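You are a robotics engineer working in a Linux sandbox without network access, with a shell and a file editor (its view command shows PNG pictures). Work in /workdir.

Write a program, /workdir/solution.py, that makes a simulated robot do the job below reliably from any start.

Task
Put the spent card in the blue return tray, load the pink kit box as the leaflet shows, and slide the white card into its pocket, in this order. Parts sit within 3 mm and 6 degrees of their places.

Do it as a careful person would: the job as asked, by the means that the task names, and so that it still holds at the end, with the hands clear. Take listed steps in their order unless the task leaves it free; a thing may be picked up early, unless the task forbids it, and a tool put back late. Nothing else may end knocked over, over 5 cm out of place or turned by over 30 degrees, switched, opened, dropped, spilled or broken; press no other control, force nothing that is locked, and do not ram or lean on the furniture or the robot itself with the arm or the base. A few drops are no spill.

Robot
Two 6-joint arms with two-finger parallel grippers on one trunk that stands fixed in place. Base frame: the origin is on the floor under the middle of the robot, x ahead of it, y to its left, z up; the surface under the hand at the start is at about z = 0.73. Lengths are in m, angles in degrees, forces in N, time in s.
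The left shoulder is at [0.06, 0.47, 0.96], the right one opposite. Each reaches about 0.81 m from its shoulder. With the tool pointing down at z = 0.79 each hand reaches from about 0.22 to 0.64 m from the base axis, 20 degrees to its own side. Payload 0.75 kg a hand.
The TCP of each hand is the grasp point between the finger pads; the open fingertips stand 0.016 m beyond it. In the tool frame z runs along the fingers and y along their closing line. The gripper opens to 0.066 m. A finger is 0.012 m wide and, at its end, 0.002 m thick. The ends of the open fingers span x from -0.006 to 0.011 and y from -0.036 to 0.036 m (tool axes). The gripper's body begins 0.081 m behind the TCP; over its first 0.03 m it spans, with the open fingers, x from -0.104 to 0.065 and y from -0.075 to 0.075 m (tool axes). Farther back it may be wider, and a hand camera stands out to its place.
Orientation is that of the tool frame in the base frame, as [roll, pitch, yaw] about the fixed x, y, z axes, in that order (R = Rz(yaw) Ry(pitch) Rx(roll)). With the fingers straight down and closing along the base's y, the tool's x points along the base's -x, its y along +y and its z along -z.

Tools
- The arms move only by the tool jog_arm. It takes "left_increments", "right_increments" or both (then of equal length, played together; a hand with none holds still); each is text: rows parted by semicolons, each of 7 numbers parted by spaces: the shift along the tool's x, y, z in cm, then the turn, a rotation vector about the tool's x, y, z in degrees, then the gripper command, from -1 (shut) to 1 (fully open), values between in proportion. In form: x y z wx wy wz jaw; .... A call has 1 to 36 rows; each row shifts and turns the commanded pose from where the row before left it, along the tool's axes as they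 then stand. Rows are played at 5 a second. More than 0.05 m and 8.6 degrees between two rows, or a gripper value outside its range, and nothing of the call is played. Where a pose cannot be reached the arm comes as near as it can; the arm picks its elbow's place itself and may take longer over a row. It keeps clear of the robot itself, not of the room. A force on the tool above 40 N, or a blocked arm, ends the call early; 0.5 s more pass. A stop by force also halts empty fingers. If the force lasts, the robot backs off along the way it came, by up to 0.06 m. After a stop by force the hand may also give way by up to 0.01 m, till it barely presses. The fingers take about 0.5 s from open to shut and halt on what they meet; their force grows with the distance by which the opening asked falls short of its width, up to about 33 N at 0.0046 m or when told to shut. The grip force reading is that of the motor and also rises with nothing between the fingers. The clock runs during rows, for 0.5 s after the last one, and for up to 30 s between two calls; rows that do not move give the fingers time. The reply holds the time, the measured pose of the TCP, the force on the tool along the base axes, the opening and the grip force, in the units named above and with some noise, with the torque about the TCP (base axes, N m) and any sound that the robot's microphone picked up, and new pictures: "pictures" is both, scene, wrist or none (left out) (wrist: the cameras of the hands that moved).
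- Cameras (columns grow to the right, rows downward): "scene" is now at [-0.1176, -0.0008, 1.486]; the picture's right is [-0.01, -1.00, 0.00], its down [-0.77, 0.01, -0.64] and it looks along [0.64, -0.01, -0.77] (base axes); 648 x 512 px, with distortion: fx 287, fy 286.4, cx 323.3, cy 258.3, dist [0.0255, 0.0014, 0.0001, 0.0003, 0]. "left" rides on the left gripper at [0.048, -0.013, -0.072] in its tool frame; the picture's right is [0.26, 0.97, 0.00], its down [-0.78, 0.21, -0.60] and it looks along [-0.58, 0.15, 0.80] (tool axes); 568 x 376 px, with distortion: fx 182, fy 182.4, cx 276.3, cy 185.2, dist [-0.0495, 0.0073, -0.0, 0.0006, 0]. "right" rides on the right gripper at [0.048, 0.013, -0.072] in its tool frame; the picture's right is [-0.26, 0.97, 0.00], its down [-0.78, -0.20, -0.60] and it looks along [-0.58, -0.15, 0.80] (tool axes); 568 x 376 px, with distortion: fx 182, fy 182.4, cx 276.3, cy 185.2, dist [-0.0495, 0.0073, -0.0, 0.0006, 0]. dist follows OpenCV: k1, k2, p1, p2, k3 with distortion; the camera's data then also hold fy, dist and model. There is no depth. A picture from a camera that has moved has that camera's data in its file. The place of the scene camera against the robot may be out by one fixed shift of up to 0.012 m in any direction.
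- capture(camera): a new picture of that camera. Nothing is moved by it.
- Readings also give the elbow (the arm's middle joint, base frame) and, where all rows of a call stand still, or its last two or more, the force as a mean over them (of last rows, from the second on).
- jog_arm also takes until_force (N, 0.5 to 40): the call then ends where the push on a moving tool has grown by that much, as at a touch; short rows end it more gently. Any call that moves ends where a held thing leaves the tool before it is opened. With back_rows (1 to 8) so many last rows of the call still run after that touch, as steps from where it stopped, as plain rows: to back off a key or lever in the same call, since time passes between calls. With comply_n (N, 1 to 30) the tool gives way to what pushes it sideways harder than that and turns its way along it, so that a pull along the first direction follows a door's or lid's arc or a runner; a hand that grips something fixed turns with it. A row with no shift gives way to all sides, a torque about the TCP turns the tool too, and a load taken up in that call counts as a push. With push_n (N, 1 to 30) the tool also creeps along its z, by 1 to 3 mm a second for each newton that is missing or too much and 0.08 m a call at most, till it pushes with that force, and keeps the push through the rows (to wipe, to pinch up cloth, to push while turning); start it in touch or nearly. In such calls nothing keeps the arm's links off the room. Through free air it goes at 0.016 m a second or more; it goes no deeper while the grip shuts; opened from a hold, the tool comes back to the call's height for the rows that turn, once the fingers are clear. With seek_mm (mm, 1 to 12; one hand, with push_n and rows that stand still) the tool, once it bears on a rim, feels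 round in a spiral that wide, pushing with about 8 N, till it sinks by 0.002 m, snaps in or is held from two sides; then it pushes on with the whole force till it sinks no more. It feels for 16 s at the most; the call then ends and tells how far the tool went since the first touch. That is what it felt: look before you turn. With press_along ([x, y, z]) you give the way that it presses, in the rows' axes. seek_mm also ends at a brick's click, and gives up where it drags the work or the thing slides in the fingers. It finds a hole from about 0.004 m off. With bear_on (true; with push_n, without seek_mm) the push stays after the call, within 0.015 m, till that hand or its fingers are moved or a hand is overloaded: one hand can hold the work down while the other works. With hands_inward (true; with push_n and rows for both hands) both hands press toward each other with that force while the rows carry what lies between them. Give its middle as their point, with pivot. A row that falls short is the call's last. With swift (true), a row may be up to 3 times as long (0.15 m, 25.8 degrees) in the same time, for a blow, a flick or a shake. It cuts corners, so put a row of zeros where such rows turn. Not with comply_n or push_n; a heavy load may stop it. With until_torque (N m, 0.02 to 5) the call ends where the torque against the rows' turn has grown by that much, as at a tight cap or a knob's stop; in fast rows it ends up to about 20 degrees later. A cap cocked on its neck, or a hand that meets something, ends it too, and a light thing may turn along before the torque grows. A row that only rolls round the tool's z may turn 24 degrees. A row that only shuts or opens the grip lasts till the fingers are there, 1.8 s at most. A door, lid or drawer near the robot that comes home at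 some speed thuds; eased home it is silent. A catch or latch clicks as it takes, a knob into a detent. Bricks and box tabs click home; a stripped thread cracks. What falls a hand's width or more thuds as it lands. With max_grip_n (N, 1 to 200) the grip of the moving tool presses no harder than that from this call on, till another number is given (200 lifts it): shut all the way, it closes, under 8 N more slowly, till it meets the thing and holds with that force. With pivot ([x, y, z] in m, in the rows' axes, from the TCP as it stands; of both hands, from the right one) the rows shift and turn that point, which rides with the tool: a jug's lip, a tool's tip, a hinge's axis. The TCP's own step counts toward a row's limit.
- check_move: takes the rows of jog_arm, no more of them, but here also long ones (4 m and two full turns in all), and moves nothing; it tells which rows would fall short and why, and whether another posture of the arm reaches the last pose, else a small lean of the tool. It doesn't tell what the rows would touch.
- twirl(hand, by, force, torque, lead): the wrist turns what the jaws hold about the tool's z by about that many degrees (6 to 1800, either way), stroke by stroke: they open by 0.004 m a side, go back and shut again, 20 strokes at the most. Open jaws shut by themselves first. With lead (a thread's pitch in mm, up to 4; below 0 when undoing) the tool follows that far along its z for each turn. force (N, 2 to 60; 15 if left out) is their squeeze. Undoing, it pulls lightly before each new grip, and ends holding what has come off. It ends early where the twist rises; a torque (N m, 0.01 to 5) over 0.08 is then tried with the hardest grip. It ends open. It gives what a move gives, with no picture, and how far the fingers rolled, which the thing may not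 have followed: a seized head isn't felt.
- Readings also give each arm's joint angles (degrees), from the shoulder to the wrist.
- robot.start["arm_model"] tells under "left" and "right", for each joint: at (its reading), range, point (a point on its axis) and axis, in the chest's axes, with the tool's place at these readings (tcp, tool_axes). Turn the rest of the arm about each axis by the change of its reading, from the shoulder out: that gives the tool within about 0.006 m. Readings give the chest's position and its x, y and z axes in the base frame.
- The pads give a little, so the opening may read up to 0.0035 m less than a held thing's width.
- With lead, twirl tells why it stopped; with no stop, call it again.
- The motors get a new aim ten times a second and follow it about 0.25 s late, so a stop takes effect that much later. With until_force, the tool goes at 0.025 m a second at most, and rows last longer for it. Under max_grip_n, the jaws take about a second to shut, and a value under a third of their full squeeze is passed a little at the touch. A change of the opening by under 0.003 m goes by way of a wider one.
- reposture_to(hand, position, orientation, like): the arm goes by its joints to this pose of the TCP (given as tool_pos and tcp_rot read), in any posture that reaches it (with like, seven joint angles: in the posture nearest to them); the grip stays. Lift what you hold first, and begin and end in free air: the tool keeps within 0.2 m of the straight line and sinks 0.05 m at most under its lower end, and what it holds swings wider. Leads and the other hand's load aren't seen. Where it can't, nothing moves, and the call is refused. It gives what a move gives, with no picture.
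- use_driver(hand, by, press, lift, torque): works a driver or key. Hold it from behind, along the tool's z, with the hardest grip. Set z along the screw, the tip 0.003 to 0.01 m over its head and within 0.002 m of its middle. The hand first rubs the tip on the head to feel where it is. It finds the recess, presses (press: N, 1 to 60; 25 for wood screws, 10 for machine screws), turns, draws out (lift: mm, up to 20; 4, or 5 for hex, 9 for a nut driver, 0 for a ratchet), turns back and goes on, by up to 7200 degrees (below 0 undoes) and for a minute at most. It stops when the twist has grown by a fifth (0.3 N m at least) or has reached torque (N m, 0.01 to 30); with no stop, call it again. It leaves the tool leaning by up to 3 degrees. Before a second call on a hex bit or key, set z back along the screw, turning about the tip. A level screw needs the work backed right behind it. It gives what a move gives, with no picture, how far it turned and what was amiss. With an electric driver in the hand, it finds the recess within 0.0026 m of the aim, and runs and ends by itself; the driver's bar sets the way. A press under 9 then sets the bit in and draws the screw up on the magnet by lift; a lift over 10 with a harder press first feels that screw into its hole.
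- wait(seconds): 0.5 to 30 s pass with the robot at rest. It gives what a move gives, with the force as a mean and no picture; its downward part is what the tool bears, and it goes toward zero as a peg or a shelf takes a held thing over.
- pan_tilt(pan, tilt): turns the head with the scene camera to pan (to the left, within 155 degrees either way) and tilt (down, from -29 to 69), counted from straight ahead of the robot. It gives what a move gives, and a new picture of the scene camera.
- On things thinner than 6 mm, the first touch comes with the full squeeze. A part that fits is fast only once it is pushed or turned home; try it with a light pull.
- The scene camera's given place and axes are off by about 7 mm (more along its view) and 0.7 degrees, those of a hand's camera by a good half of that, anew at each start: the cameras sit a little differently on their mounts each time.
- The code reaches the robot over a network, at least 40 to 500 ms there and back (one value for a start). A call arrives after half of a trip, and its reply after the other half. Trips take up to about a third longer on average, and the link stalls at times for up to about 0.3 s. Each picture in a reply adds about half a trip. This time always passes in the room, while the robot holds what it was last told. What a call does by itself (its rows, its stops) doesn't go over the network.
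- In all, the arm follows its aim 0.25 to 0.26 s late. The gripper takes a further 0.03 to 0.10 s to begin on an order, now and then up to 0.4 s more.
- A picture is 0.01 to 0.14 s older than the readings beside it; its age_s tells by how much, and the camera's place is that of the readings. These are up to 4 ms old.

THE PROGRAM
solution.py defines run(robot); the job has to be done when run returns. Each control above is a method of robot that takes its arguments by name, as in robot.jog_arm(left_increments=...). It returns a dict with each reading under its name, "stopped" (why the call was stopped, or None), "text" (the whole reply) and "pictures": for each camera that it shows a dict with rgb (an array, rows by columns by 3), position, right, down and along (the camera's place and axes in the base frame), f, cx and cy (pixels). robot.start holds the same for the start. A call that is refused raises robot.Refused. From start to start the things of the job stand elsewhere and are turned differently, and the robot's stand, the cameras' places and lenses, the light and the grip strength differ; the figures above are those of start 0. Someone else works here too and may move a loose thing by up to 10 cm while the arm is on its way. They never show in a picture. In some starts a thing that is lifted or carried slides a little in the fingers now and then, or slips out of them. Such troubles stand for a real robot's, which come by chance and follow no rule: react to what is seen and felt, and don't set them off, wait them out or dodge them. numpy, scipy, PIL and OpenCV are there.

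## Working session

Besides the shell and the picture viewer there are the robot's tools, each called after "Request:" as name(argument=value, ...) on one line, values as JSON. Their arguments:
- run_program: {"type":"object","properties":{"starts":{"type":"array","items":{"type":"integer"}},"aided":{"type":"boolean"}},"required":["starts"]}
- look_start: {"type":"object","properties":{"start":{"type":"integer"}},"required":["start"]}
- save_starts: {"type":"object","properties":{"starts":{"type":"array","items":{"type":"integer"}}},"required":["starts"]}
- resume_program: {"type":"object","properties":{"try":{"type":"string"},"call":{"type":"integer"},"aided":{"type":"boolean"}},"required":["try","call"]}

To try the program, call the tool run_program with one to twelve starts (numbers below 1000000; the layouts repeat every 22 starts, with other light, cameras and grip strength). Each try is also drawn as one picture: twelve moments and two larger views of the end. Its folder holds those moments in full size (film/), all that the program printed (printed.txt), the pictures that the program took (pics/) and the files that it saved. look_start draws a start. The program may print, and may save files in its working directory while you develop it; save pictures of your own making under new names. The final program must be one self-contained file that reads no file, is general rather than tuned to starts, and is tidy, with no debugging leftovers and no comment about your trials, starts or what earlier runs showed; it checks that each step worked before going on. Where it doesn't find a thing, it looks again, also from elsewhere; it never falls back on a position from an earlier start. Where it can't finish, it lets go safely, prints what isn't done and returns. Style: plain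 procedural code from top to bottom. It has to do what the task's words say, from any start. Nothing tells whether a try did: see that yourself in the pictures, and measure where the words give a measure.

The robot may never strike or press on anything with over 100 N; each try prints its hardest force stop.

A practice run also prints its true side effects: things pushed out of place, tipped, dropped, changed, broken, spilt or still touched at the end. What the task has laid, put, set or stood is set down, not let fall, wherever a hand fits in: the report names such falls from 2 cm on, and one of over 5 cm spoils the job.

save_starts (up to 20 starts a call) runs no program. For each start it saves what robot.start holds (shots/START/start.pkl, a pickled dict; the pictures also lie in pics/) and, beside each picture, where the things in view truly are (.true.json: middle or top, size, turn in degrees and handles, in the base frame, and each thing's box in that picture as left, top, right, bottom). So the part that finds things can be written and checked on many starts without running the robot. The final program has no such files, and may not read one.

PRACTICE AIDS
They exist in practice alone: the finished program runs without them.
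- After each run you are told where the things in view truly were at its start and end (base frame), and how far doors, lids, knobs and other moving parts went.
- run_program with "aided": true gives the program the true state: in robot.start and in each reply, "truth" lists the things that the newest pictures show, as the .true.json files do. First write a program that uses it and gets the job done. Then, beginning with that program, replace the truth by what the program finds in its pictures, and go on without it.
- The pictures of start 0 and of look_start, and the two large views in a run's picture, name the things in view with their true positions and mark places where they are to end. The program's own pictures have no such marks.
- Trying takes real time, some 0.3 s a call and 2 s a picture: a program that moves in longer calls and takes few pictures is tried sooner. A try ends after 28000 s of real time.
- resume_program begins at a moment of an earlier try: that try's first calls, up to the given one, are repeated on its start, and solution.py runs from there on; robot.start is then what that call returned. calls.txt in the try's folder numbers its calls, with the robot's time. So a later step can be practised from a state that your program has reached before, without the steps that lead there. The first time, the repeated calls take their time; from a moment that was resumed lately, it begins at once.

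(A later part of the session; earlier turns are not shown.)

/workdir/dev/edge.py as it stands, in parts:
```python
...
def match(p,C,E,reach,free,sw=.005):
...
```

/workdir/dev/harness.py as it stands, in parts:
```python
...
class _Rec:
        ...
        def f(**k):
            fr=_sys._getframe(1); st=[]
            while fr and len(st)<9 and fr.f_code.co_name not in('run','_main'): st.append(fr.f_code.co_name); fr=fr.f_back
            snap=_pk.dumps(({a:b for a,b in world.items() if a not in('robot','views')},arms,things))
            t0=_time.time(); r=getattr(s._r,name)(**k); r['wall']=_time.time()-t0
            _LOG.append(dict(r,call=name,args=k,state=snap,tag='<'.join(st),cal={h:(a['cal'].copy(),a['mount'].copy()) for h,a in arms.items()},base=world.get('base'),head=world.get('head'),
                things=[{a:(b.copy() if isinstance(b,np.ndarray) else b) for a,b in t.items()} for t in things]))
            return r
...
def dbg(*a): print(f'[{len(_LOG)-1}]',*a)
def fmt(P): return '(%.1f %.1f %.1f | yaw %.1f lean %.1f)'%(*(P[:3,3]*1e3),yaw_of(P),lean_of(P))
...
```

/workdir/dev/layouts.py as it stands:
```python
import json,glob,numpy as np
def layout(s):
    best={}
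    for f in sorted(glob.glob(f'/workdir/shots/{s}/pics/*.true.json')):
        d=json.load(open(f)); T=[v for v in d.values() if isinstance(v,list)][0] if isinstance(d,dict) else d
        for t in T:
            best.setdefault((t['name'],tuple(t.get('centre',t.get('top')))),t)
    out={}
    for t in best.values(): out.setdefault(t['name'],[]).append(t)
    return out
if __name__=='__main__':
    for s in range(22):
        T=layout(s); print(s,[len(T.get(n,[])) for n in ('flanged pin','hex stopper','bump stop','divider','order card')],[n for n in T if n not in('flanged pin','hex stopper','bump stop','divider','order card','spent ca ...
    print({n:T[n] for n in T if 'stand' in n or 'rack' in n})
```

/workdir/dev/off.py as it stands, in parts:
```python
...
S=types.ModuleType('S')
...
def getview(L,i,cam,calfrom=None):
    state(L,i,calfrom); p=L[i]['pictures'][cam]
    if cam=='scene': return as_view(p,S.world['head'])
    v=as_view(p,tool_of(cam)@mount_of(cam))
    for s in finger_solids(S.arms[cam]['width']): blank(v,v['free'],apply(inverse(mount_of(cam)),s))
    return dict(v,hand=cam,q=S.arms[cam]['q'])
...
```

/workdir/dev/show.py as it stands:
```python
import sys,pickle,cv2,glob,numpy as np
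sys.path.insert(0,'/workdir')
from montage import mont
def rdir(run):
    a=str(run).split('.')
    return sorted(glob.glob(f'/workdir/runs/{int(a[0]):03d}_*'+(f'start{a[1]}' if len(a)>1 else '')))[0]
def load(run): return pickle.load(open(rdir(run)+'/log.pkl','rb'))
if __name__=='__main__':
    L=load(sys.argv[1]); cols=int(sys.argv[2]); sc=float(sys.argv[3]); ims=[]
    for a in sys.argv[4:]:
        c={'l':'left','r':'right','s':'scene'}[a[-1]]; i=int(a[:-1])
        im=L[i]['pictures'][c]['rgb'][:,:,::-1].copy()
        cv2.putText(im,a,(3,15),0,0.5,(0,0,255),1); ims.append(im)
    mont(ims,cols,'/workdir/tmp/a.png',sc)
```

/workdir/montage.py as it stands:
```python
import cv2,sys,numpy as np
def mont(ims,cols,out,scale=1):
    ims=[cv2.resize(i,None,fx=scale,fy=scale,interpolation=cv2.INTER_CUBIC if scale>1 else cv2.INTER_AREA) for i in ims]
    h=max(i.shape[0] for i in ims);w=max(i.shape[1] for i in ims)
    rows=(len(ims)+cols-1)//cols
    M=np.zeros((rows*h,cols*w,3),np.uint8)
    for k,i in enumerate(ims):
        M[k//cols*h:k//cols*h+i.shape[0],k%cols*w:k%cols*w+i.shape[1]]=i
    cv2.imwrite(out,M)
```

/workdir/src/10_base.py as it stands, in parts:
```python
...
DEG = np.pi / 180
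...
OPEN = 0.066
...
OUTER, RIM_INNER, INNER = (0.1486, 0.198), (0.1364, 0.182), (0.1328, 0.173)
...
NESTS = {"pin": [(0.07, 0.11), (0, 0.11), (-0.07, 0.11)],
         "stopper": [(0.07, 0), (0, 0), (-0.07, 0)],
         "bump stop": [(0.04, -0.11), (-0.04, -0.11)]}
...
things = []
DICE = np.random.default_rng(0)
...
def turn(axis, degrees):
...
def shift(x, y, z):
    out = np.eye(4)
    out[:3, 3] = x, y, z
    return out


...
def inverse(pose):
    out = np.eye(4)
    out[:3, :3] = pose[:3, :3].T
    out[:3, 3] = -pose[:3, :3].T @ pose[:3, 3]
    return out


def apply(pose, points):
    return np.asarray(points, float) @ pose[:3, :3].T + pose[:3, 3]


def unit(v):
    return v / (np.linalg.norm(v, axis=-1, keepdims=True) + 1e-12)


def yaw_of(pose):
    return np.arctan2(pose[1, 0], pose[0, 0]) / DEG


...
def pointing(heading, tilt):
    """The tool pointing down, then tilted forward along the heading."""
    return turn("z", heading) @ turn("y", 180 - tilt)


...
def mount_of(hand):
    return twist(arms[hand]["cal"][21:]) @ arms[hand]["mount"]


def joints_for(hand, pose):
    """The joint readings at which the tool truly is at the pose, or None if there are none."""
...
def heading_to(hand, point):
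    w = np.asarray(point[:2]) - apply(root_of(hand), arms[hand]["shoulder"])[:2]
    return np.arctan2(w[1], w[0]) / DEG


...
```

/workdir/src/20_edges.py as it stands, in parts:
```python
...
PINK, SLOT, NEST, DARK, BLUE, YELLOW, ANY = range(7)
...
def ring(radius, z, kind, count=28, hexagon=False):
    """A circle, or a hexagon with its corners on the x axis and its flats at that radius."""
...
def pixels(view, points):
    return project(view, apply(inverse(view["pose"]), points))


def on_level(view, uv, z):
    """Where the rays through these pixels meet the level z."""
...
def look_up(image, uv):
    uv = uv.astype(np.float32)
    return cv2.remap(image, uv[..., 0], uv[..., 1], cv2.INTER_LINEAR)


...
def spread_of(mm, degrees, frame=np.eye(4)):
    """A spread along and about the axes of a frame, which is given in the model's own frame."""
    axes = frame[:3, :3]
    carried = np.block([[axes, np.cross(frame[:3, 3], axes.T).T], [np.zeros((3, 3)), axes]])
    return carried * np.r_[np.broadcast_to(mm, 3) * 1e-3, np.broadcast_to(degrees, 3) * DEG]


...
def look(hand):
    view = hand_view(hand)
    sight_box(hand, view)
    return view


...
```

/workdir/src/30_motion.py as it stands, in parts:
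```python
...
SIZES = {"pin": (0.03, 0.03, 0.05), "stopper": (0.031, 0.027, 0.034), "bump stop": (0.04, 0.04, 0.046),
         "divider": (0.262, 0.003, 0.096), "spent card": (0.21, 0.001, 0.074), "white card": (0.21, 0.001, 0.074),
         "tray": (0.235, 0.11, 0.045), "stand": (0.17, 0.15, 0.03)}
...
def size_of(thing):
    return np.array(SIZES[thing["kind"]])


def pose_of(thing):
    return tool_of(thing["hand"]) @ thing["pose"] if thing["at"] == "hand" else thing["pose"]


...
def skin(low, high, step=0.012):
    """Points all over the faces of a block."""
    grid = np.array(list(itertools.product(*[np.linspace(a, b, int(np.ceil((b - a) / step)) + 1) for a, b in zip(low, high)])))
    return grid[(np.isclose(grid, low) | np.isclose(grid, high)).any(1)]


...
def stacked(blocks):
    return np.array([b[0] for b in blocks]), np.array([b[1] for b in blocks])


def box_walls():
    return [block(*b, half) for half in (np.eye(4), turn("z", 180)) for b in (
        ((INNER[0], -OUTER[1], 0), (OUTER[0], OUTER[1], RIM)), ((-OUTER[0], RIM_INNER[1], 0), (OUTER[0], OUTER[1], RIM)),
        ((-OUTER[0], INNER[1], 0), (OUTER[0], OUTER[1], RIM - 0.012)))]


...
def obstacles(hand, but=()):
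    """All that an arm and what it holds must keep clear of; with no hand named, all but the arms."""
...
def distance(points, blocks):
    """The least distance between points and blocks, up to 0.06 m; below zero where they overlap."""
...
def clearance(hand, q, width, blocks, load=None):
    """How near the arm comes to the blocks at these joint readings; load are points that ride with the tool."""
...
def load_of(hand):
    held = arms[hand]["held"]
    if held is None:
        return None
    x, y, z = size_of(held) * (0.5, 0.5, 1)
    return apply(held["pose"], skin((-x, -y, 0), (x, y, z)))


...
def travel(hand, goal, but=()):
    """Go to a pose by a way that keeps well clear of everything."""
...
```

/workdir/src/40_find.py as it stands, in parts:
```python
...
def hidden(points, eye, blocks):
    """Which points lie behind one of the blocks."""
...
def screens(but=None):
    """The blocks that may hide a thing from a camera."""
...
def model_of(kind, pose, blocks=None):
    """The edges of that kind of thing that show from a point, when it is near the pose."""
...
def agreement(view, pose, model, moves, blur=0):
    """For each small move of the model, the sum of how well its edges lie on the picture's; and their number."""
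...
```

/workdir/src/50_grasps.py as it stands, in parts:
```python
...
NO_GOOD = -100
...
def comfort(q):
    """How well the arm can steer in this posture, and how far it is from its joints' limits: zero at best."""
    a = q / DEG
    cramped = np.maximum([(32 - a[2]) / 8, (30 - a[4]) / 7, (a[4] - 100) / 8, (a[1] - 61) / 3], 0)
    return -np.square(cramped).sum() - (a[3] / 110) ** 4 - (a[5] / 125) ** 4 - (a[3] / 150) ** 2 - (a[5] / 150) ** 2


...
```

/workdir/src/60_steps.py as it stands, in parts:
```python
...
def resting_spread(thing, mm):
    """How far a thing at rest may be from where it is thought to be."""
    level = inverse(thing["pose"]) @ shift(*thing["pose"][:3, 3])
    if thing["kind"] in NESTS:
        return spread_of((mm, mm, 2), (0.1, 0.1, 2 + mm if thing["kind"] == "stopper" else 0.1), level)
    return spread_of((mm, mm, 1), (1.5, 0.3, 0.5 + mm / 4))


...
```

View /workdir/tmp/a.png

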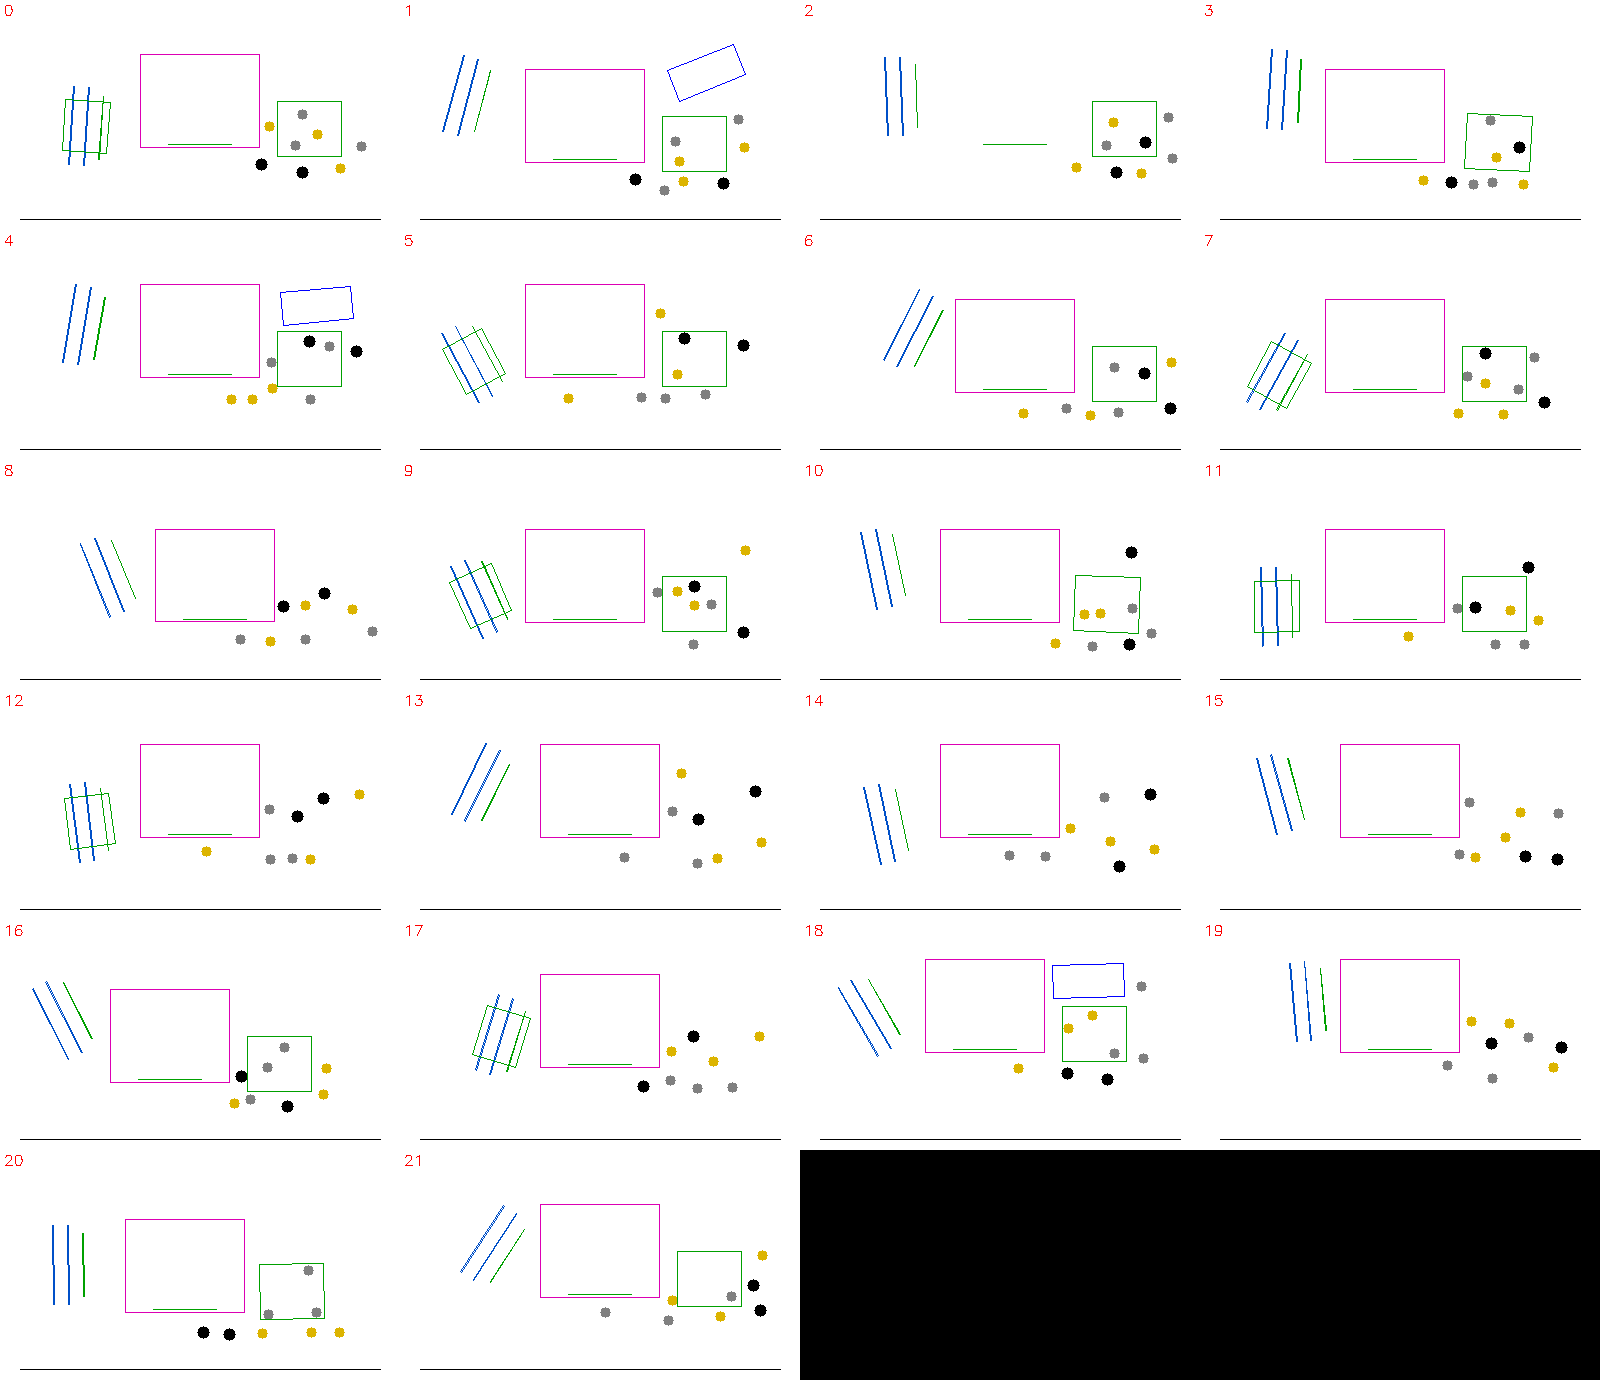

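```bash
cd /workdir && python3 dev/show.py 12.16 3 0.9 32s 34r 36r 38r 40r 42r 44r 46r 49l 51l 53l 55l
```

```text
(no output)
```

View /workdir/tmp/a.png

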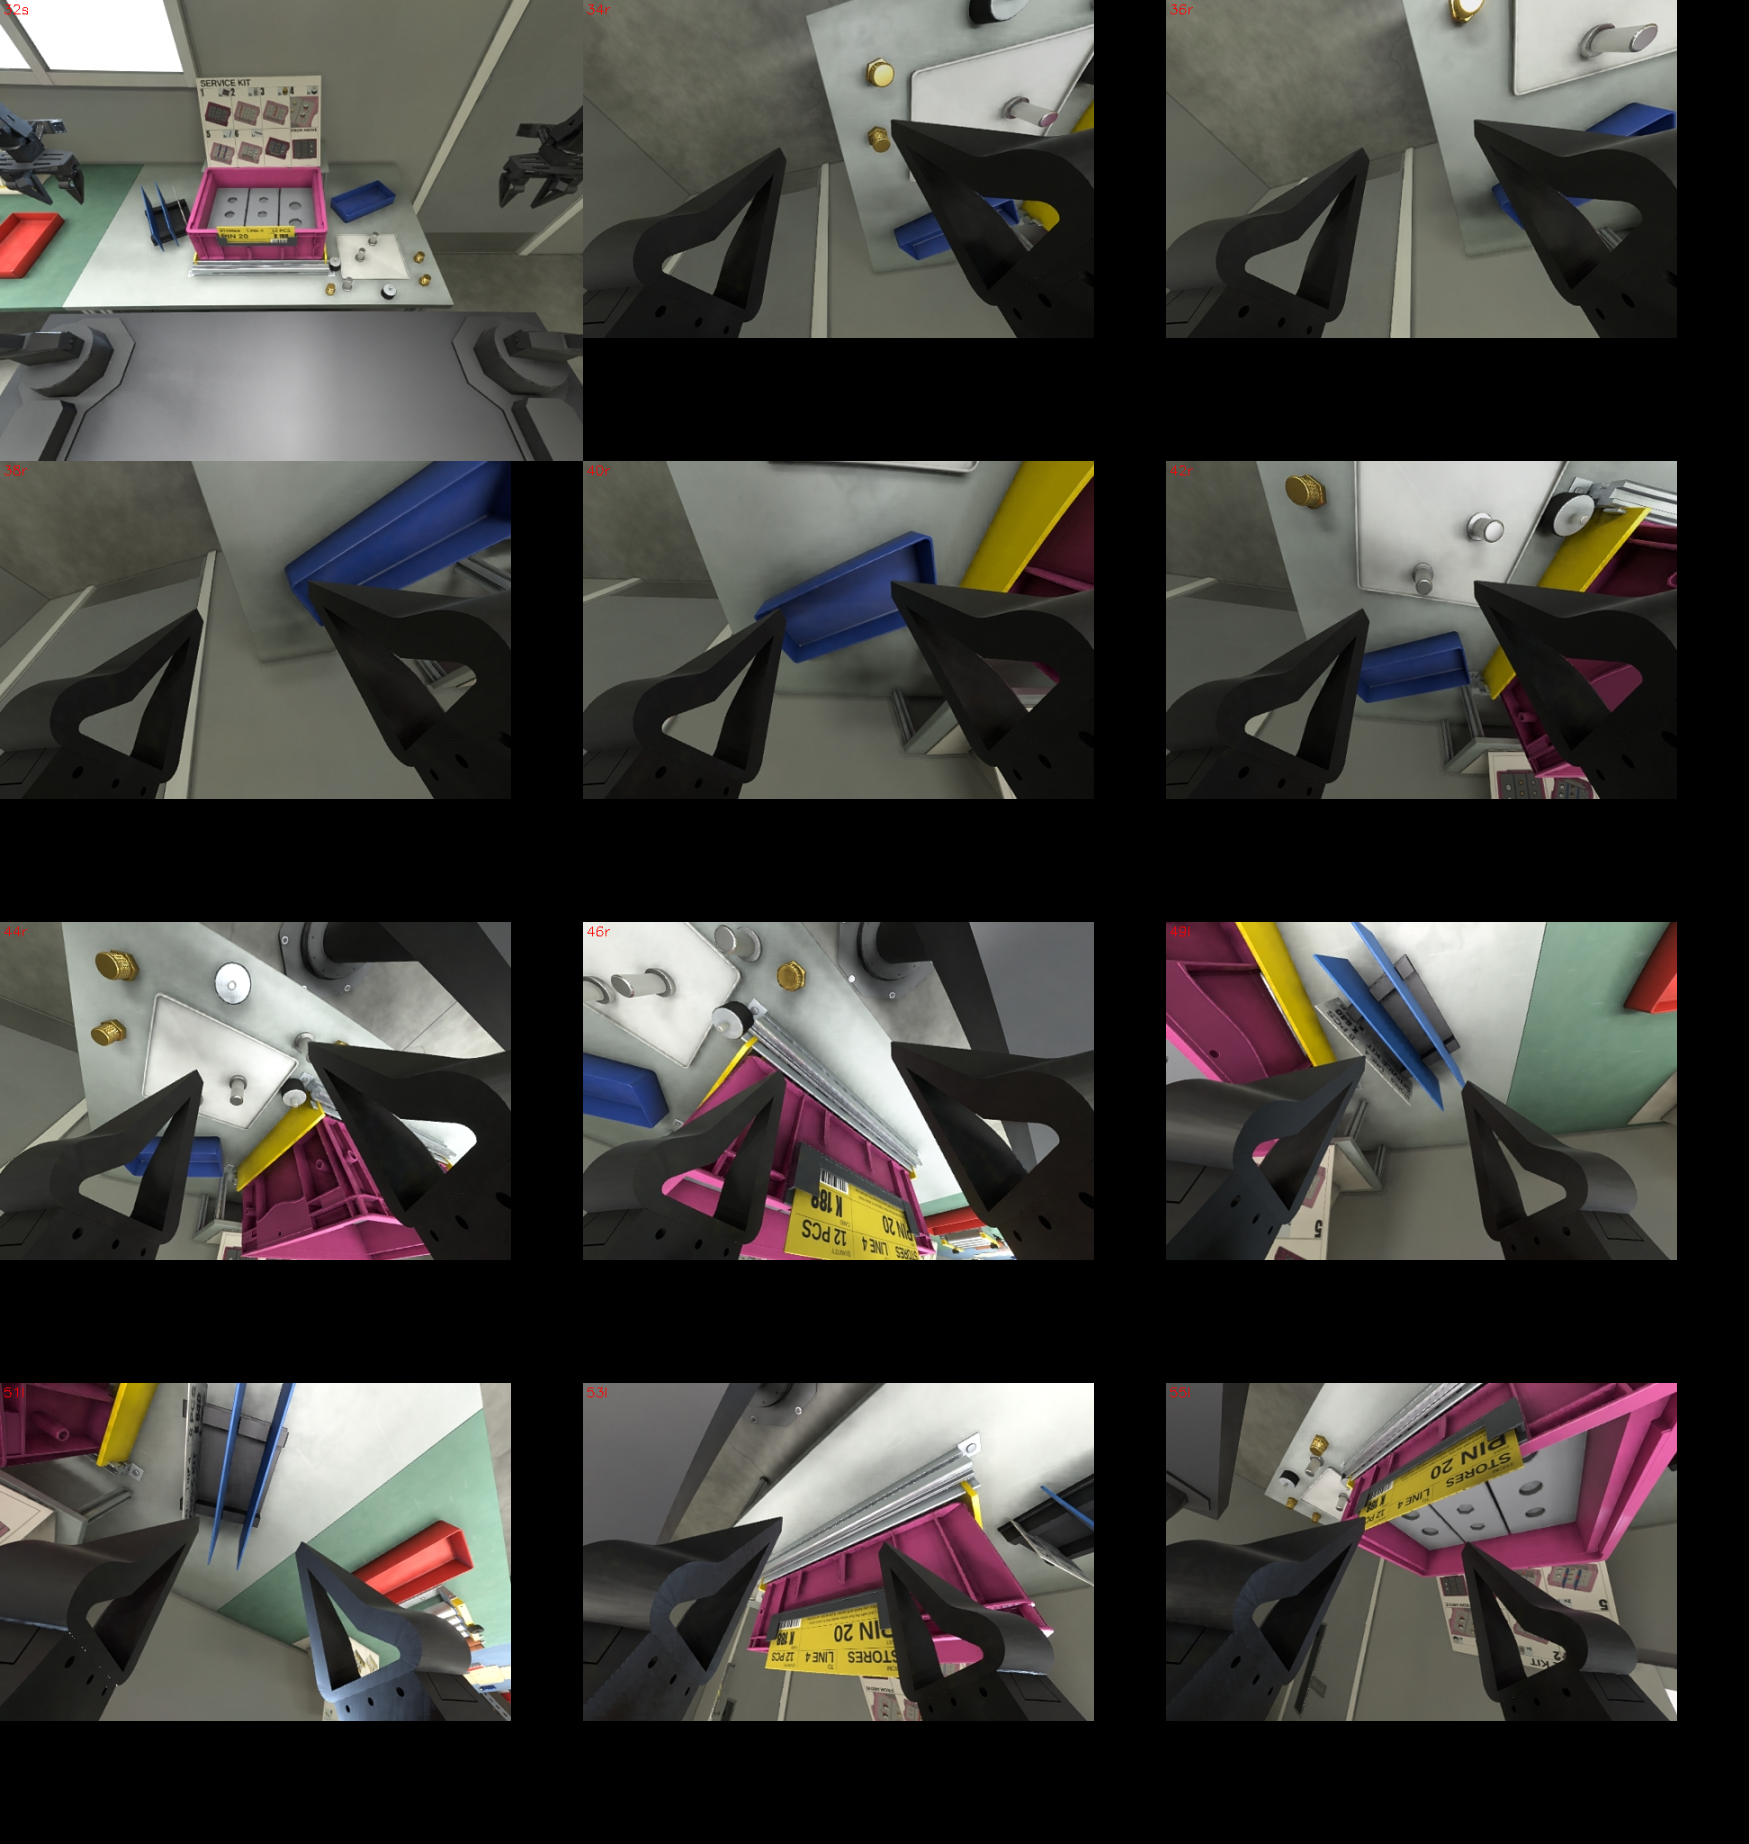

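```bash
cd /workdir && cat >> src/55_survey.py <<'E'


def brass(view, pose):
    """How much of a stopper-sized thing at this pose is brass in colour."""
    uv = pixels(view, apply(pose, np.vstack([ring(0.007, z, ANY, 8)[:, :3] for z in (0.005, 0.016, 0.027)])))[None]
    red, green, blue = look_up(view["image"], uv)[0].T
    free = look_up(view["free"], uv)[0] > 0.99
    return (free & (np.minimum(red, green) - blue > 0.2 * (red + 15)) & (red > green)).sum(), free.sum()


def scan(views, kind, low, high, lie=shift(0, 0, 0.002)):
    """The likeliest places of a part in this region, best first, each with how well its edges show there."""
    step, side = 0.0025, 16
    counts = np.ceil((np.array(high) - low) / (step * side)).astype(int)
    cells = (np.array(list(itertools.product(range(side), repeat=2))) - (side - 1) / 2) * step
    moves = np.hstack([cells @ lie[:2, :3], np.zeros((len(cells), 3))])
    total, weight, screen = np.zeros(counts * side), np.full(counts * side, 0.25), screens()
    for view in views:
        score, trust = np.zeros((2, *total.shape), np.float32)
        for i, j in np.ndindex(*counts):
            pose = shift(*(low + (np.array([i, j]) + 0.5) * step * side), 0) @ lie
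            ahead = apply(inverse(view["pose"]), pose[:3, 3])
            sharp = min(view["f"] / np.linalg.norm(ahead) / 700, 1)
            if ahead[2] > 0.45 * np.linalg.norm(ahead) and sharp > 0.3:
                sums, count = agreement(view, pose, model_of(kind, pose, screen), moves, 0.7 * (sharp > 0.5))
                tile = np.s_[i * side:(i + 1) * side, j * side:(j + 1) * side]
                score[tile], trust[tile] = sums.reshape(side, side) / max(count, 1), sharp * min(count / 80, 1) ** 2
        total += cv2.dilate(score, np.ones((3, 3))) * trust
        weight += trust
    merit = total / weight
    peaks = np.argwhere((merit == cv2.dilate(merit, np.ones((11, 11)))) & (merit > 0.15))
    return sorted(((merit[i, j], shift(*(low + (np.array([i, j]) + 0.5) * step), 0) @ lie) for i, j in peaks), key=lambda p: -p[0])
E
cat > dev/t2.py <<'E'
import sys,time; sys.path.insert(0,'/workdir/dev')
from off import *
from layouts import layout
N={'pin':'flanged pin','stopper':'hex stopper','bump stop':'bump stop'}
for s in sys.argv[1:]:
    L=load('12.'+s); T=layout(int(s)); B=np.array(T['spent card'][0]['centre'])*[1,1,0]+[.152,0,.73]
    V=[getview(L,32,'scene')]+[getview(L,i,'right') for i in (34,36,38,40,42,44,46)]+[getview(L,53,'left')]
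    tr=[(k,np.array(t['centre'][:2])-B[:2]) for k in N for t in T[N[k]]]
    for k in N:
        t0=time.time(); C=scan(V,k,(-.32,-.6),(.2,.2)); out=[]
        for m,p in C[:8]:
            d,kk=min((np.linalg.norm(p[:2,3]-xy),kk) for kk,xy in tr)
            b=np.sum([brass(v,p) for v in V],0)
            out.append('%.2f %s b%.1f'%(m,'%s(%.0f)'%(kk[0].upper() if kk==k else kk[0],d*1e3) if d<.02 else '-(%d,%d)'%tuple(p[:2,3]*1e3),b[0]/max(b[1],1)))
        print(s,k[:3],' | '.join(out),'%.1fs'%(time.time()-t0))
E
python3 dev/t2.py 1 5 9 16 18 19
```

```text
1 pin 0.57 P(3) b0.0 | 0.52 P(3) b0.0 | 0.52 P(1) b0.0 | 0.50 P(1) b0.0 | 0.50 P(3) b0.0 | 0.50 P(1) b0.0 | 0.50 P(3) b0.0 | 0.47 s(1) b1.0 3.9s
1 sto 0.46 S(1) b0.8 | 0.46 S(2) b0.9 | 0.46 S(3) b1.0 | 0.45 S(1) b1.0 | 0.45 S(2) b1.0 | 0.35 p(8) b0.0 | 0.35 p(6) b0.0 | 0.35 p(4) b0.0 3.9s
1 bum 0.56 B(1) b0.0 | 0.56 B(2) b0.0 | 0.56 B(4) b0.0 | 0.56 B(2) b0.0 | 0.56 B(2) b0.0 | 0.56 B(5) b0.0 | 0.50 -(-1,-201) b0.4 | 0.50 B(2) b0.0 3.1s
5 pin 0.55 P(3) b0.0 | 0.55 P(1) b0.0 | 0.55 P(4) b0.0 | 0.55 P(2) b0.0 | 0.50 P(5) b0.0 | 0.50 P(2) b0.0 | 0.50 P(1) b0.0 | 0.47 s(2) b1.0 4.2s
5 sto 0.51 S(2) b1.0 | 0.51 S(1) b0.9 | 0.51 S(3) b1.0 | 0.51 S(2) b1.0 | 0.48 S(5) b1.0 | 0.48 S(3) b1.0 | 0.48 S(3) b1.0 | 0.38 -(-161,-186) b0.0 4.2s
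5 bum 0.55 B(1) b0.0 | 0.55 B(1) b0.0 | 0.53 B(4) b0.0 | 0.51 -(-21,-201) b0.5 | 0.50 -(28,-201) b0.5 | 0.49 -(-81,-201) b0.2 | 0.47 -(-118,-201) b0.4 | 0.45 -(106,-201) b0.5 3.2s
9 pin 0.56 P(5) b0.1 | 0.54 s(2) b0.8 | 0.54 s(4) b0.8 | 0.50 P(2) b0.0 | 0.50 P(5) b0.0 | 0.46 P(2) b0.0 | 0.45 -(-161,-121) b0.0 | 0.45 -(-161,161) b0.0 3.7s
9 sto 0.56 S(3) b0.8 | 0.51 S(2) b0.8 | 0.50 S(3) b0.8 | 0.36 p(4) b0.0 | 0.31 p(2) b0.1 | 0.31 -(-161,26) b0.0 | 0.31 -(-161,-171) b0.1 | 0.30 -(-161,1) b0.0 3.8s
9 bum 0.59 B(0) b0.0 | 0.59 B(3) b0.0 | 0.59 B(2) b0.0 | 0.59 B(4) b0.0 | 0.59 B(5) b0.0 | 0.48 -(16,-201) b0.4 | 0.43 -(-118,-201) b0.5 | 0.41 -(-83,-201) b0.5 3.4s
16 pin 0.54 P(3) b0.0 | 0.54 P(6) b0.0 | 0.51 s(4) b1.0 | 0.51 s(5) b1.0 | 0.51 s(6) b1.0 | 0.51 s(2) b1.0 | 0.51 s(3) b1.0 | 0.51 s(5) b1.0 4.0s
16 sto 0.54 S(3) b0.9 | 0.53 S(3) b0.9 | 0.53 S(2) b0.9 | 0.53 S(4) b0.9 | 0.44 S(3) b1.0 | 0.44 S(5) b1.0 | 0.44 S(2) b1.0 | 0.44 S(5) b1.0 3.8s
16 bum 0.55 B(4) b0.0 | 0.51 B(3) b0.0 | 0.51 B(3) b0.0 | 0.51 B(4) b0.0 | 0.46 -(88,-201) b0.6 | 0.44 -(121,-201) b0.5 | 0.43 -(161,-176) b0.5 | 0.34 -(53,-201) b0.4 3.1s
18 pin 0.57 P(1) b0.0 | 0.55 P(2) b0.0 | 0.55 P(3) b0.0 | 0.55 P(5) b0.0 | 0.51 P(1) b0.0 | 0.44 -(-143,-201) b0.1 | 0.43 s(3) b1.0 | 0.43 s(5) b0.8 4.4s
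18 sto 0.50 S(1) b1.0 | 0.50 S(3) b1.0 | 0.46 S(6) b0.8 | 0.40 S(5) b0.8 | 0.37 -(-161,21) b0.0 | 0.36 -(-158,-201) b0.0 | 0.36 p(1) b0.0 | 0.35 -(-161,56) b0.0 4.6s
18 bum 0.59 B(1) b0.0 | 0.53 B(2) b0.0 | 0.53 B(1) b0.0 | 0.50 -(-31,-201) b0.5 | 0.47 -(101,-201) b0.5 | 0.45 -(81,-201) b0.5 | 0.44 -(-106,-201) b0.5 | 0.43 -(-88,-201) b0.4 4.0s
19 pin 0.54 P(2) b0.0 | 0.54 P(1) b0.0 | 0.54 P(4) b0.0 | 0.54 P(3) b0.0 | 0.52 P(6) b0.0 | 0.47 s(4) b0.8 | 0.45 s(4) b1.0 | 0.43 P(6) b0.0 4.4s
19 sto 0.61 S(4) b1.0 | 0.52 S(4) b0.8 | 0.41 S(4) b0.8 | 0.38 -(-161,101) b0.0 | 0.37 -(-161,61) b0.0 | 0.36 -(-153,-201) b0.0 | 0.36 -(-161,38) b0.0 | 0.35 p(8) b0.0 4.2s
19 bum 0.55 B(6) b0.0 | 0.55 B(3) b0.0 | 0.55 B(3) b0.0 | 0.52 -(-33,-201) b0.5 | 0.49 -(-58,-201) b0.5 | 0.41 -(161,-178) b0.8 | 0.37 -(-121,-188) b0.1 | 0.35 -(-6,-201) b0.5 3.9s
```

```bash
cd /workdir && cat > src/55_survey.py <<'E'
# ---------------------------------------------------------------- surveying

TABLE = (-0.32, -0.62), (0.2, 0.22)
LOOKOUTS = [(-0.22, -0.42), (-0.07, -0.42), (0.08, -0.38), (-0.1, -0.3), (-0.23, -0.25), (-0.24, -0.05)]


def viewpoint(hand, target, reach, swing=0, lean=0):
    """A tool pose from which the hand's camera has the point in clear view, beside the fingers."""
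    blocks, screen, best = obstacles(hand), stacked(box_walls()), (NO_GOOD, None)
    for far, aside, tilt in itertools.product((0, 0.04, 0.08, 0.13), range(-75, 76, 25), range(-30, 61, 15)):
        ray = apply(mount_of(hand), (reach + far) * unit(np.array([0, -0.42, 1])))
        pose = shift(*target) @ pointing(heading_to(hand, target) + aside, tilt) @ shift(*-ray)
        q = joints_for(hand, pose)
        if q is None:
            continue
        merit = comfort(q) - 25 * far - ((aside - swing) / 35) ** 2 - ((tilt - lean) / 25) ** 2
        if merit > best[0] and clearance(hand, q, OPEN, blocks, load_of(hand)) > 0.025:
            merit -= 10 * hidden(np.array([target]) + [0, 0, 0.01], (pose @ mount_of(hand))[:3, 3], screen)[0]
            best = max(best, (merit, pose), key=lambda b: b[0])
    return best[1]


def look_at(hand, target, reach=0.24, swing=0, lean=0):
    """A list with a view of the point, or an empty one if the hand finds no place to look from."""
    pose = viewpoint(hand, target, reach, swing, lean)
    if pose is None:
        return []
    travel(hand, pose)
    return [look(hand)]


def colour_mask(view, colour):
    red, green, blue = view["image"].transpose(2, 0, 1)
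    if colour == "blue":
        return (blue - red > 0.55 * (view["image"].mean(2) + 12)) & (blue > green) & (view["free"] > 0)
    return (np.minimum(red, green) - blue > 0.2 * (red + 15)) & (red > 0.95 * green) & (view["free"] > 0)


def share_of(views, colour, points):
    """How many of the points that show in the views have that colour, as a share."""
    hits = seen = 0
    for view in views:
        uv = pixels(view, points[~hidden(points, view["pose"][:3, 3], stacked(box_walls()))])[None]
        if uv.size:
            hits += look_up(colour_mask(view, colour).astype(np.float32), uv).sum()
            seen += look_up(view["free"], uv).sum()
    return hits / max(seen, 1)


def blue_patch(view, side):
    """The middle of what the head sees of blue on that side of the box."""
    rows, columns = np.nonzero(colour_mask(view, "blue"))
    points = on_level(view, np.column_stack([columns, rows]), 0.04) if len(rows) else np.zeros((0, 3))
    points = points[(np.abs(points[:, 0]) < 0.35) & (np.abs(points[:, 1] * side - 0.47) < 0.47 - OUTER[1])]
    return np.median(points, 0) if len(points) > 20 else None


def fit_blue(views, points, near):
    """Shift and turn the points over the table till they lie on blue in all the views."""
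    tries = np.array([[near[0], near[1], 0]])
    for metres, angle, blur in ((0.045, 2, 6), (0.015, 0.15, 3), (0.005, 0.05, 1.5), (0.002, 0.02, 1)):
        tries = np.vstack([tries, tries[DICE.integers(len(tries), size=4000)] + DICE.normal(size=(4000, 3)) * (metres, metres, angle)])
        flat = (points[:, 0] + 1j * points[:, 1]) * np.exp(1j * tries[:, 2:]) + tries[:, :1] + 1j * tries[:, 1:2]
        placed, merit = np.dstack([flat.real, flat.imag, np.broadcast_to(points[:, 2], flat.shape)]), 0
        for view in views:
            image = cv2.GaussianBlur((colour_mask(view, "blue") - 0.4 * view["free"]).astype(np.float32), (0, 0), blur)
            merit = merit + look_up(image, pixels(view, placed)).mean(1)
        tries = tries[np.argsort(-merit)[:25]]
    return shift(*tries[0, :2], 0) @ turn("z", tries[0, 2] / DEG)


def scan(views, kind, low, high, lie=shift(0, 0, 0.002)):
    """The likeliest places of a part in this region, each with how well its edges show there."""
    step, side = 0.0025, 16
    counts = np.ceil((np.array(high) - low) / (step * side)).astype(int)
    cells = (np.array(list(itertools.product(range(side), repeat=2))) - (side - 1) / 2) * step
    moves = np.hstack([cells @ lie[:2, :3], np.zeros((len(cells), 3))])
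    total, weight, screen = np.zeros(counts * side), np.full(counts * side, 0.25), screens()
    for view in views:
        score, trust = np.zeros((2, *total.shape), np.float32)
        for i, j in np.ndindex(*counts):
            pose = shift(*(low + (np.array([i, j]) + 0.5) * step * side), 0) @ lie
            ahead = apply(inverse(view["pose"]), pose[:3, 3])
            sharp = min(view["f"] / np.linalg.norm(ahead) / 700, 1)
            if ahead[2] > 0.45 * np.linalg.norm(ahead) and sharp > 0.3:
                sums, count = agreement(view, pose, model_of(kind, pose, screen), moves, 0.7 * (sharp > 0.5))
                tile = np.s_[i * side:(i + 1) * side, j * side:(j + 1) * side]
                score[tile], trust[tile] = sums.reshape(side, side) / max(count, 1), sharp * min(count / 80, 1) ** 2
        total += (0.9 * cv2.dilate(score, np.ones((3, 3))) + 0.1 * score) * trust
        weight += trust
    merit = total / weight
    peaks = np.argwhere((merit == cv2.dilate(merit, np.ones((11, 11)))) & (merit > 0.3))
    return [(merit[i, j], shift(*(low + (np.array([i, j]) + 0.5) * step), 0) @ lie) for i, j in peaks]


def middle_of(thing):
    return apply(pose_of(thing), size_of(thing) * (0, 0, 0.5))


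def count_of(kind):
    return sum(thing["kind"] == kind for thing in things)


def add(kind, pose):
    things.append(dict(kind=kind, pose=pose, at="rest"))
    return things[-1]


def find_parts(views, region=TABLE):
    """Add the parts that the views show and that are not yet known."""
    sightings = [(merit, kind, pose) for kind in NESTS if count_of(kind) < len(NESTS[kind])
                 for merit, pose in scan(views, kind, *region)]
    for merit, kind, pose in sorted(sightings, key=lambda s: -s[0]):
        core = apply(pose, np.vstack([ring(0.007, z, ANY, 8)[:, :3] for z in (0.008, 0.017, 0.026)]))
        if (count_of(kind) == len(NESTS[kind]) or distance(core, obstacles(None)) < 0.002
                or (share_of(views, "yellow", core) > 0.45) != (kind == "stopper")):
            continue
        fits = [match([view], kind, pose @ turn("z", spin), resting_spread(dict(kind=kind, pose=pose @ turn("z", spin)), 5), screens(), 400)
                for view in views if "hand" in view and look_up(view["free"], pixels(view, core)[None]).mean() > 0.7
                for spin in ((0, 20, 40) if kind == "stopper" else (0,))]
        best = max(fits, key=lambda f: f["clear"] * min(f["seen"], 90), default=dict(clear=0))
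        #DBG dbg('  part?', kind, '%.2f' % merit, fmt(pose), '%.2f' % best["clear"], fmt(best.get("pose", pose)))
        if best["clear"] > 0.45:
            add(kind, best["pose"])


def find_tray(views, near):
    x, y, z = np.array(SIZES["tray"]) * (0.5, 0.5, 1) - 0.003
    pose = fit_blue(views, skin((-x, -y, 0.004), (x, y, z), 0.04), near)
    found = match([v for v in views if "hand" in v], "tray", pose, spread_of((5, 5, 1), (0.2, 0.2, 2)), screens())
    #DBG dbg('  tray', fmt(pose), fmt(found["pose"]), '%.2f' % found["clear"])
    if found["clear"] > 0.4:
        add("tray", found["pose"])


def find_stand(views, near):
    """Both dividers stand side by side in the stand, and the white card beside them."""
    face = skin((-0.128, 0, 0.045), (0.128, 0, 0.101), 0.03)
    pair = fit_blue(views, np.vstack([face + [0, 0.025, 0], face - [0, 0.025, 0]]), near)
    close, spread = [v for v in views if "hand" in v], spread_of((5, 4, 1), (1, 0.3, 1.5))
    dividers = [match(close, "divider", pair @ shift(0, y, 0.008), spread, screens()) for y in (0.025, -0.025)]
    #DBG dbg('  dividers', fmt(pair), [(fmt(f["pose"]), '%.2f' % f["clear"]) for f in dividers])
    if min(f["clear"] for f in dividers) < 0.4:
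        return
    plates = [add("divider", f["pose"]) for f in dividers]
    cards = [match(close, "white card", plate["pose"] @ shift(0, y, 0), spread_of((2, 1.5, 1), (1.5, 0.2, 0.5)), screens())
             for plate, y in zip(plates, (0.05, -0.05))]
    #DBG dbg('  cards', [(fmt(f["pose"]), '%.2f' % f["clear"]) for f in cards])
    best = int(np.argmax([f["clear"] for f in cards]))
    add("white card", cards[best]["pose"])
    add("stand", plates[best]["pose"] @ shift(0, 0, -0.008))
E
python3 - <<'E'
p='/workdir/src/60_steps.py'; s=open(p).read()
s=s.replace('2 + mm if thing["kind"] == "stopper"','2 + mm if thing["kind"] == "stopper"')
open(p,'w').write(s)
E
cat > dev/t2.py <<'E'
import sys,time; sys.path.insert(0,'/workdir/dev')
from off import *
from layouts import layout
N={'pin':'flanged pin','stopper':'hex stopper','bump stop':'bump stop','divider':'divider','white card':'order card','tray':'blue return tray','stand':'divider'}
for s in sys.argv[1:]:
    L=load('12.'+s); T=layout(int(s)); B=np.array(T['spent card'][0]['centre'])*[1,1,0]+[.152,0,.73]
    H=getview(L,32,'scene'); R=[getview(L,i,'right') for i in (34,36,38,40,42,44,46)]; Lf=[getview(L,i,'left') for i in (49,51)]
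    t0=time.time(); S.dbg=lambda *a:None
    S.dbg=print if len(sys.argv)==2 else (lambda *a:print(*a) if 'part' not in a[0] else None)
    find_tray([H]+R,blue_patch(H,-1)); t1=time.time(); find_stand([H]+Lf,blue_patch(H,1)); t2=time.time(); find_parts([H]+R)
    out=[]
    for t in S.things:
        k=t['kind']; tr=min(T[N[k]],key=lambda a:np.linalg.norm(np.array(a.get('centre',a.get('top'))[:2])-B[:2]-t['pose'][:2,3]))
        d=(t['pose'][:2,3]-np.array(tr.get('centre',tr.get('top'))[:2])+B[:2])*1e3; sym={'stopper':60,'pin':1,'bump stop':1}.get(k,180)
        dy=(yaw_of(t['pose'])-tr['yaw']-(90 if k in('stopper','divider','stand') else 0)+sym/2)%sym-sym/2
        out.append('%s(%.0f,%.0f,z%.0f,%.0f°)'%(k[:3],*d,t['pose'][2,3]*1e3,dy))
    print(s,len(out),' '.join(out),'%.1f %.1f %.1f'%(t1-t0,t2-t1,time.time()-t2))
E
python3 dev/t2.py 1 5 9 16 18 19
```

```text
  tray (153.4 -410.1 0.0 | yaw 119.0 lean 0.0) (137.0 -405.0 0.4 | yaw 112.5 lean 0.3) 0.82
  dividers (59.8 413.6 0.0 | yaw -14.9 lean 0.0) [('(66.9 437.2 8.0 | yaw -15.0 lean 0.1)', '0.91'), ('(52.3 389.3 9.2 | yaw -15.0 lean 0.3)', '0.92')]
  cards [('(79.9 485.5 7.9 | yaw -15.0 lean 0.1)', '0.01'), ('(37.1 342.1 10.1 | yaw -15.0 lean 1.2)', '0.76')]
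1 13 tra(-0,0,z0,0°) div(-1,-1,z8,0°) div(-3,-1,z9,0°) whi(-5,1,z10,0°) sta(-3,-1,z1,0°) pin(4,-1,z2,-0°) bum(2,1,z-1,0°) pin(1,2,z-1,0°) bum(0,-3,z2,-0°) pin(1,3,z1,-0°) sto(1,0,z0,1°) sto(1,3,z2,-11°) sto(0,4,z3,1°) 1.8 0.9 9.8
  tray (118.2 -409.3 0.0 | yaw 91.7 lean 0.0) (112.2 -408.4 -3.8 | yaw 92.0 lean 0.6) 0.88
  dividers (-136.9 382.0 0.0 | yaw -152.5 lean 0.0) [('(-108.3 365.8 7.4 | yaw -151.8 lean 1.2)', '0.91'), ('(-138.9 408.4 9.6 | yaw -152.5 lean 0.1)', '0.90')]
  cards [('(-84.1 322.5 8.3 | yaw -152.2 lean 1.6)', '0.71'), ('(-162.0 452.7 9.6 | yaw -152.5 lean 0.1)', '0.00')]
5 13 tra(4,3,z-4,0°) div(-1,-4,z7,0°) div(-9,-6,z10,-0°) whi(-1,-2,z8,-0°) sta(-1,-4,z-1,0°) pin(-1,1,z0,-0°) bum(-2,1,z2,-0°) bum(1,1,z-0,0°) pin(-1,-1,z-0,0°) pin(-1,2,z-0,0°) sto(1,-4,z3,-2°) sto(-1,-4,z1,-1°) sto(1,3,z3,-13°) 1.6 0.9 10.8
  tray (97.8 -361.7 0.0 | yaw 79.4 lean 0.0) (96.7 -360.8 0.1 | yaw 78.9 lean 0.2) 0.80
  dividers (-85.0 368.7 0.0 | yaw -155.9 lean 0.0) [('(-72.7 346.9 9.3 | yaw -156.3 lean 0.1)', '0.88'), ('(-92.3 393.1 9.3 | yaw -156.2 lean 0.2)', '0.91')]
  cards [('(-53.1 300.7 8.5 | yaw -156.5 lean 0.3)', '0.74'), ('(-112.5 438.9 9.5 | yaw -156.2 lean 0.2)', '0.01')]
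9 13 tra(1,4,z0,-0°) div(1,-0,z9,-0°) div(3,0,z9,-0°) whi(1,-0,z8,-0°) sta(1,-0,z1,-0°) bum(2,0,z1,-0°) pin(4,-0,z2,0°) bum(3,8,z3,0°) sto(3,-3,z3,1°) sto(-0,3,z2,-1°) sto(3,6,z0,7°) pin(2,1,z0,-0°) pin(2,-1,z0,-0°) 1.5 0.8 10.1
  tray (159.9 -374.6 0.0 | yaw 118.3 lean 0.0) (153.6 -377.3 3.2 | yaw 118.5 lean 0.4) 0.82
  dividers (42.5 372.7 0.0 | yaw 27.1 lean 0.0) [('(32.9 396.0 8.5 | yaw 26.5 lean 0.1)', '0.91'), ('(55.6 351.5 8.6 | yaw 26.4 lean 0.2)', '0.92')]
  cards [('(10.6 440.8 8.6 | yaw 26.5 lean 0.1)', '0.00'), ('(77.1 306.8 7.9 | yaw 26.5 lean 0.4)', '0.68')]
16 13 tra(4,1,z3,1°) div(-0,-2,z9,-0°) div(-0,-2,z9,-1°) whi(-2,-1,z8,-1°) sta(-0,-2,z1,-1°) pin(2,-0,z2,0°) bum(5,4,z2,0°) sto(3,1,z3,-1°) sto(2,2,z2,2°) bum(1,2,z0,0°) pin(4,5,z3,0°) sto(-0,3,z2,-4°) pin(1,2,z0,-0°) 1.6 0.8 10.2
  tray (92.6 -334.6 0.0 | yaw 93.7 lean 0.0) (83.3 -339.7 -0.7 | yaw 90.8 lean 0.4) 0.83
  dividers (-68.6 388.2 0.0 | yaw -149.8 lean 0.0) [('(-39.0 375.3 9.9 | yaw -149.8 lean 0.5)', '0.85'), ('(-73.8 413.5 10.4 | yaw -150.1 lean 0.1)', '0.89')]
  cards [('(-9.4 332.9 9.8 | yaw -149.8 lean 2.8)', '0.67'), ('(-98.7 456.8 10.3 | yaw -150.1 lean 0.1)', '0.01')]
18 13 tra(6,5,z-1,-0°) div(-4,-5,z10,0°) div(-14,-9,z10,-0°) whi(1,-3,z10,0°) sta(-4,-5,z2,0°) bum(1,-5,z-1,0°) pin(3,2,z1,-0°) pin(4,-5,z1,0°) bum(4,1,z-0,-0°) sto(3,-3,z1,-2°) pin(4,3,z2,-0°) sto(2,1,z5,1°) sto(2,3,z2,-0°) 1.5 0.8 12.3
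  tray (116.3 -371.9 0.0 | yaw -102.0 lean 0.0) (106.2 -368.1 3.4 | yaw -102.2 lean 0.1) 0.78
  dividers (5.8 330.4 0.0 | yaw 5.2 lean 0.0) [('(-0.7 354.3 8.9 | yaw 5.3 lean 0.7)', '0.84'), ('(9.6 303.8 8.4 | yaw 5.1 lean 1.9)', '0.85')]
  cards [('(-5.3 404.1 9.5 | yaw 5.3 lean 0.7)', '0.09'), ('(13.1 253.4 13.0 | yaw 4.8 lean 0.8)', '0.82')]
19 12 tra(3,4,z3,-0°) div(-7,-2,z9,0°) div(-0,-3,z8,0°) whi(-2,-3,z13,-0°) sta(-0,-3,z0,0°) sto(4,1,z1,1°) bum(4,5,z2,-0°) bum(8,-1,z-1,0°) sto(7,0,z3,0°) pin(3,2,z1,0°) pin(8,-3,z1,0°) sto(1,2,z2,0°) 1.6 0.8 11.5
```

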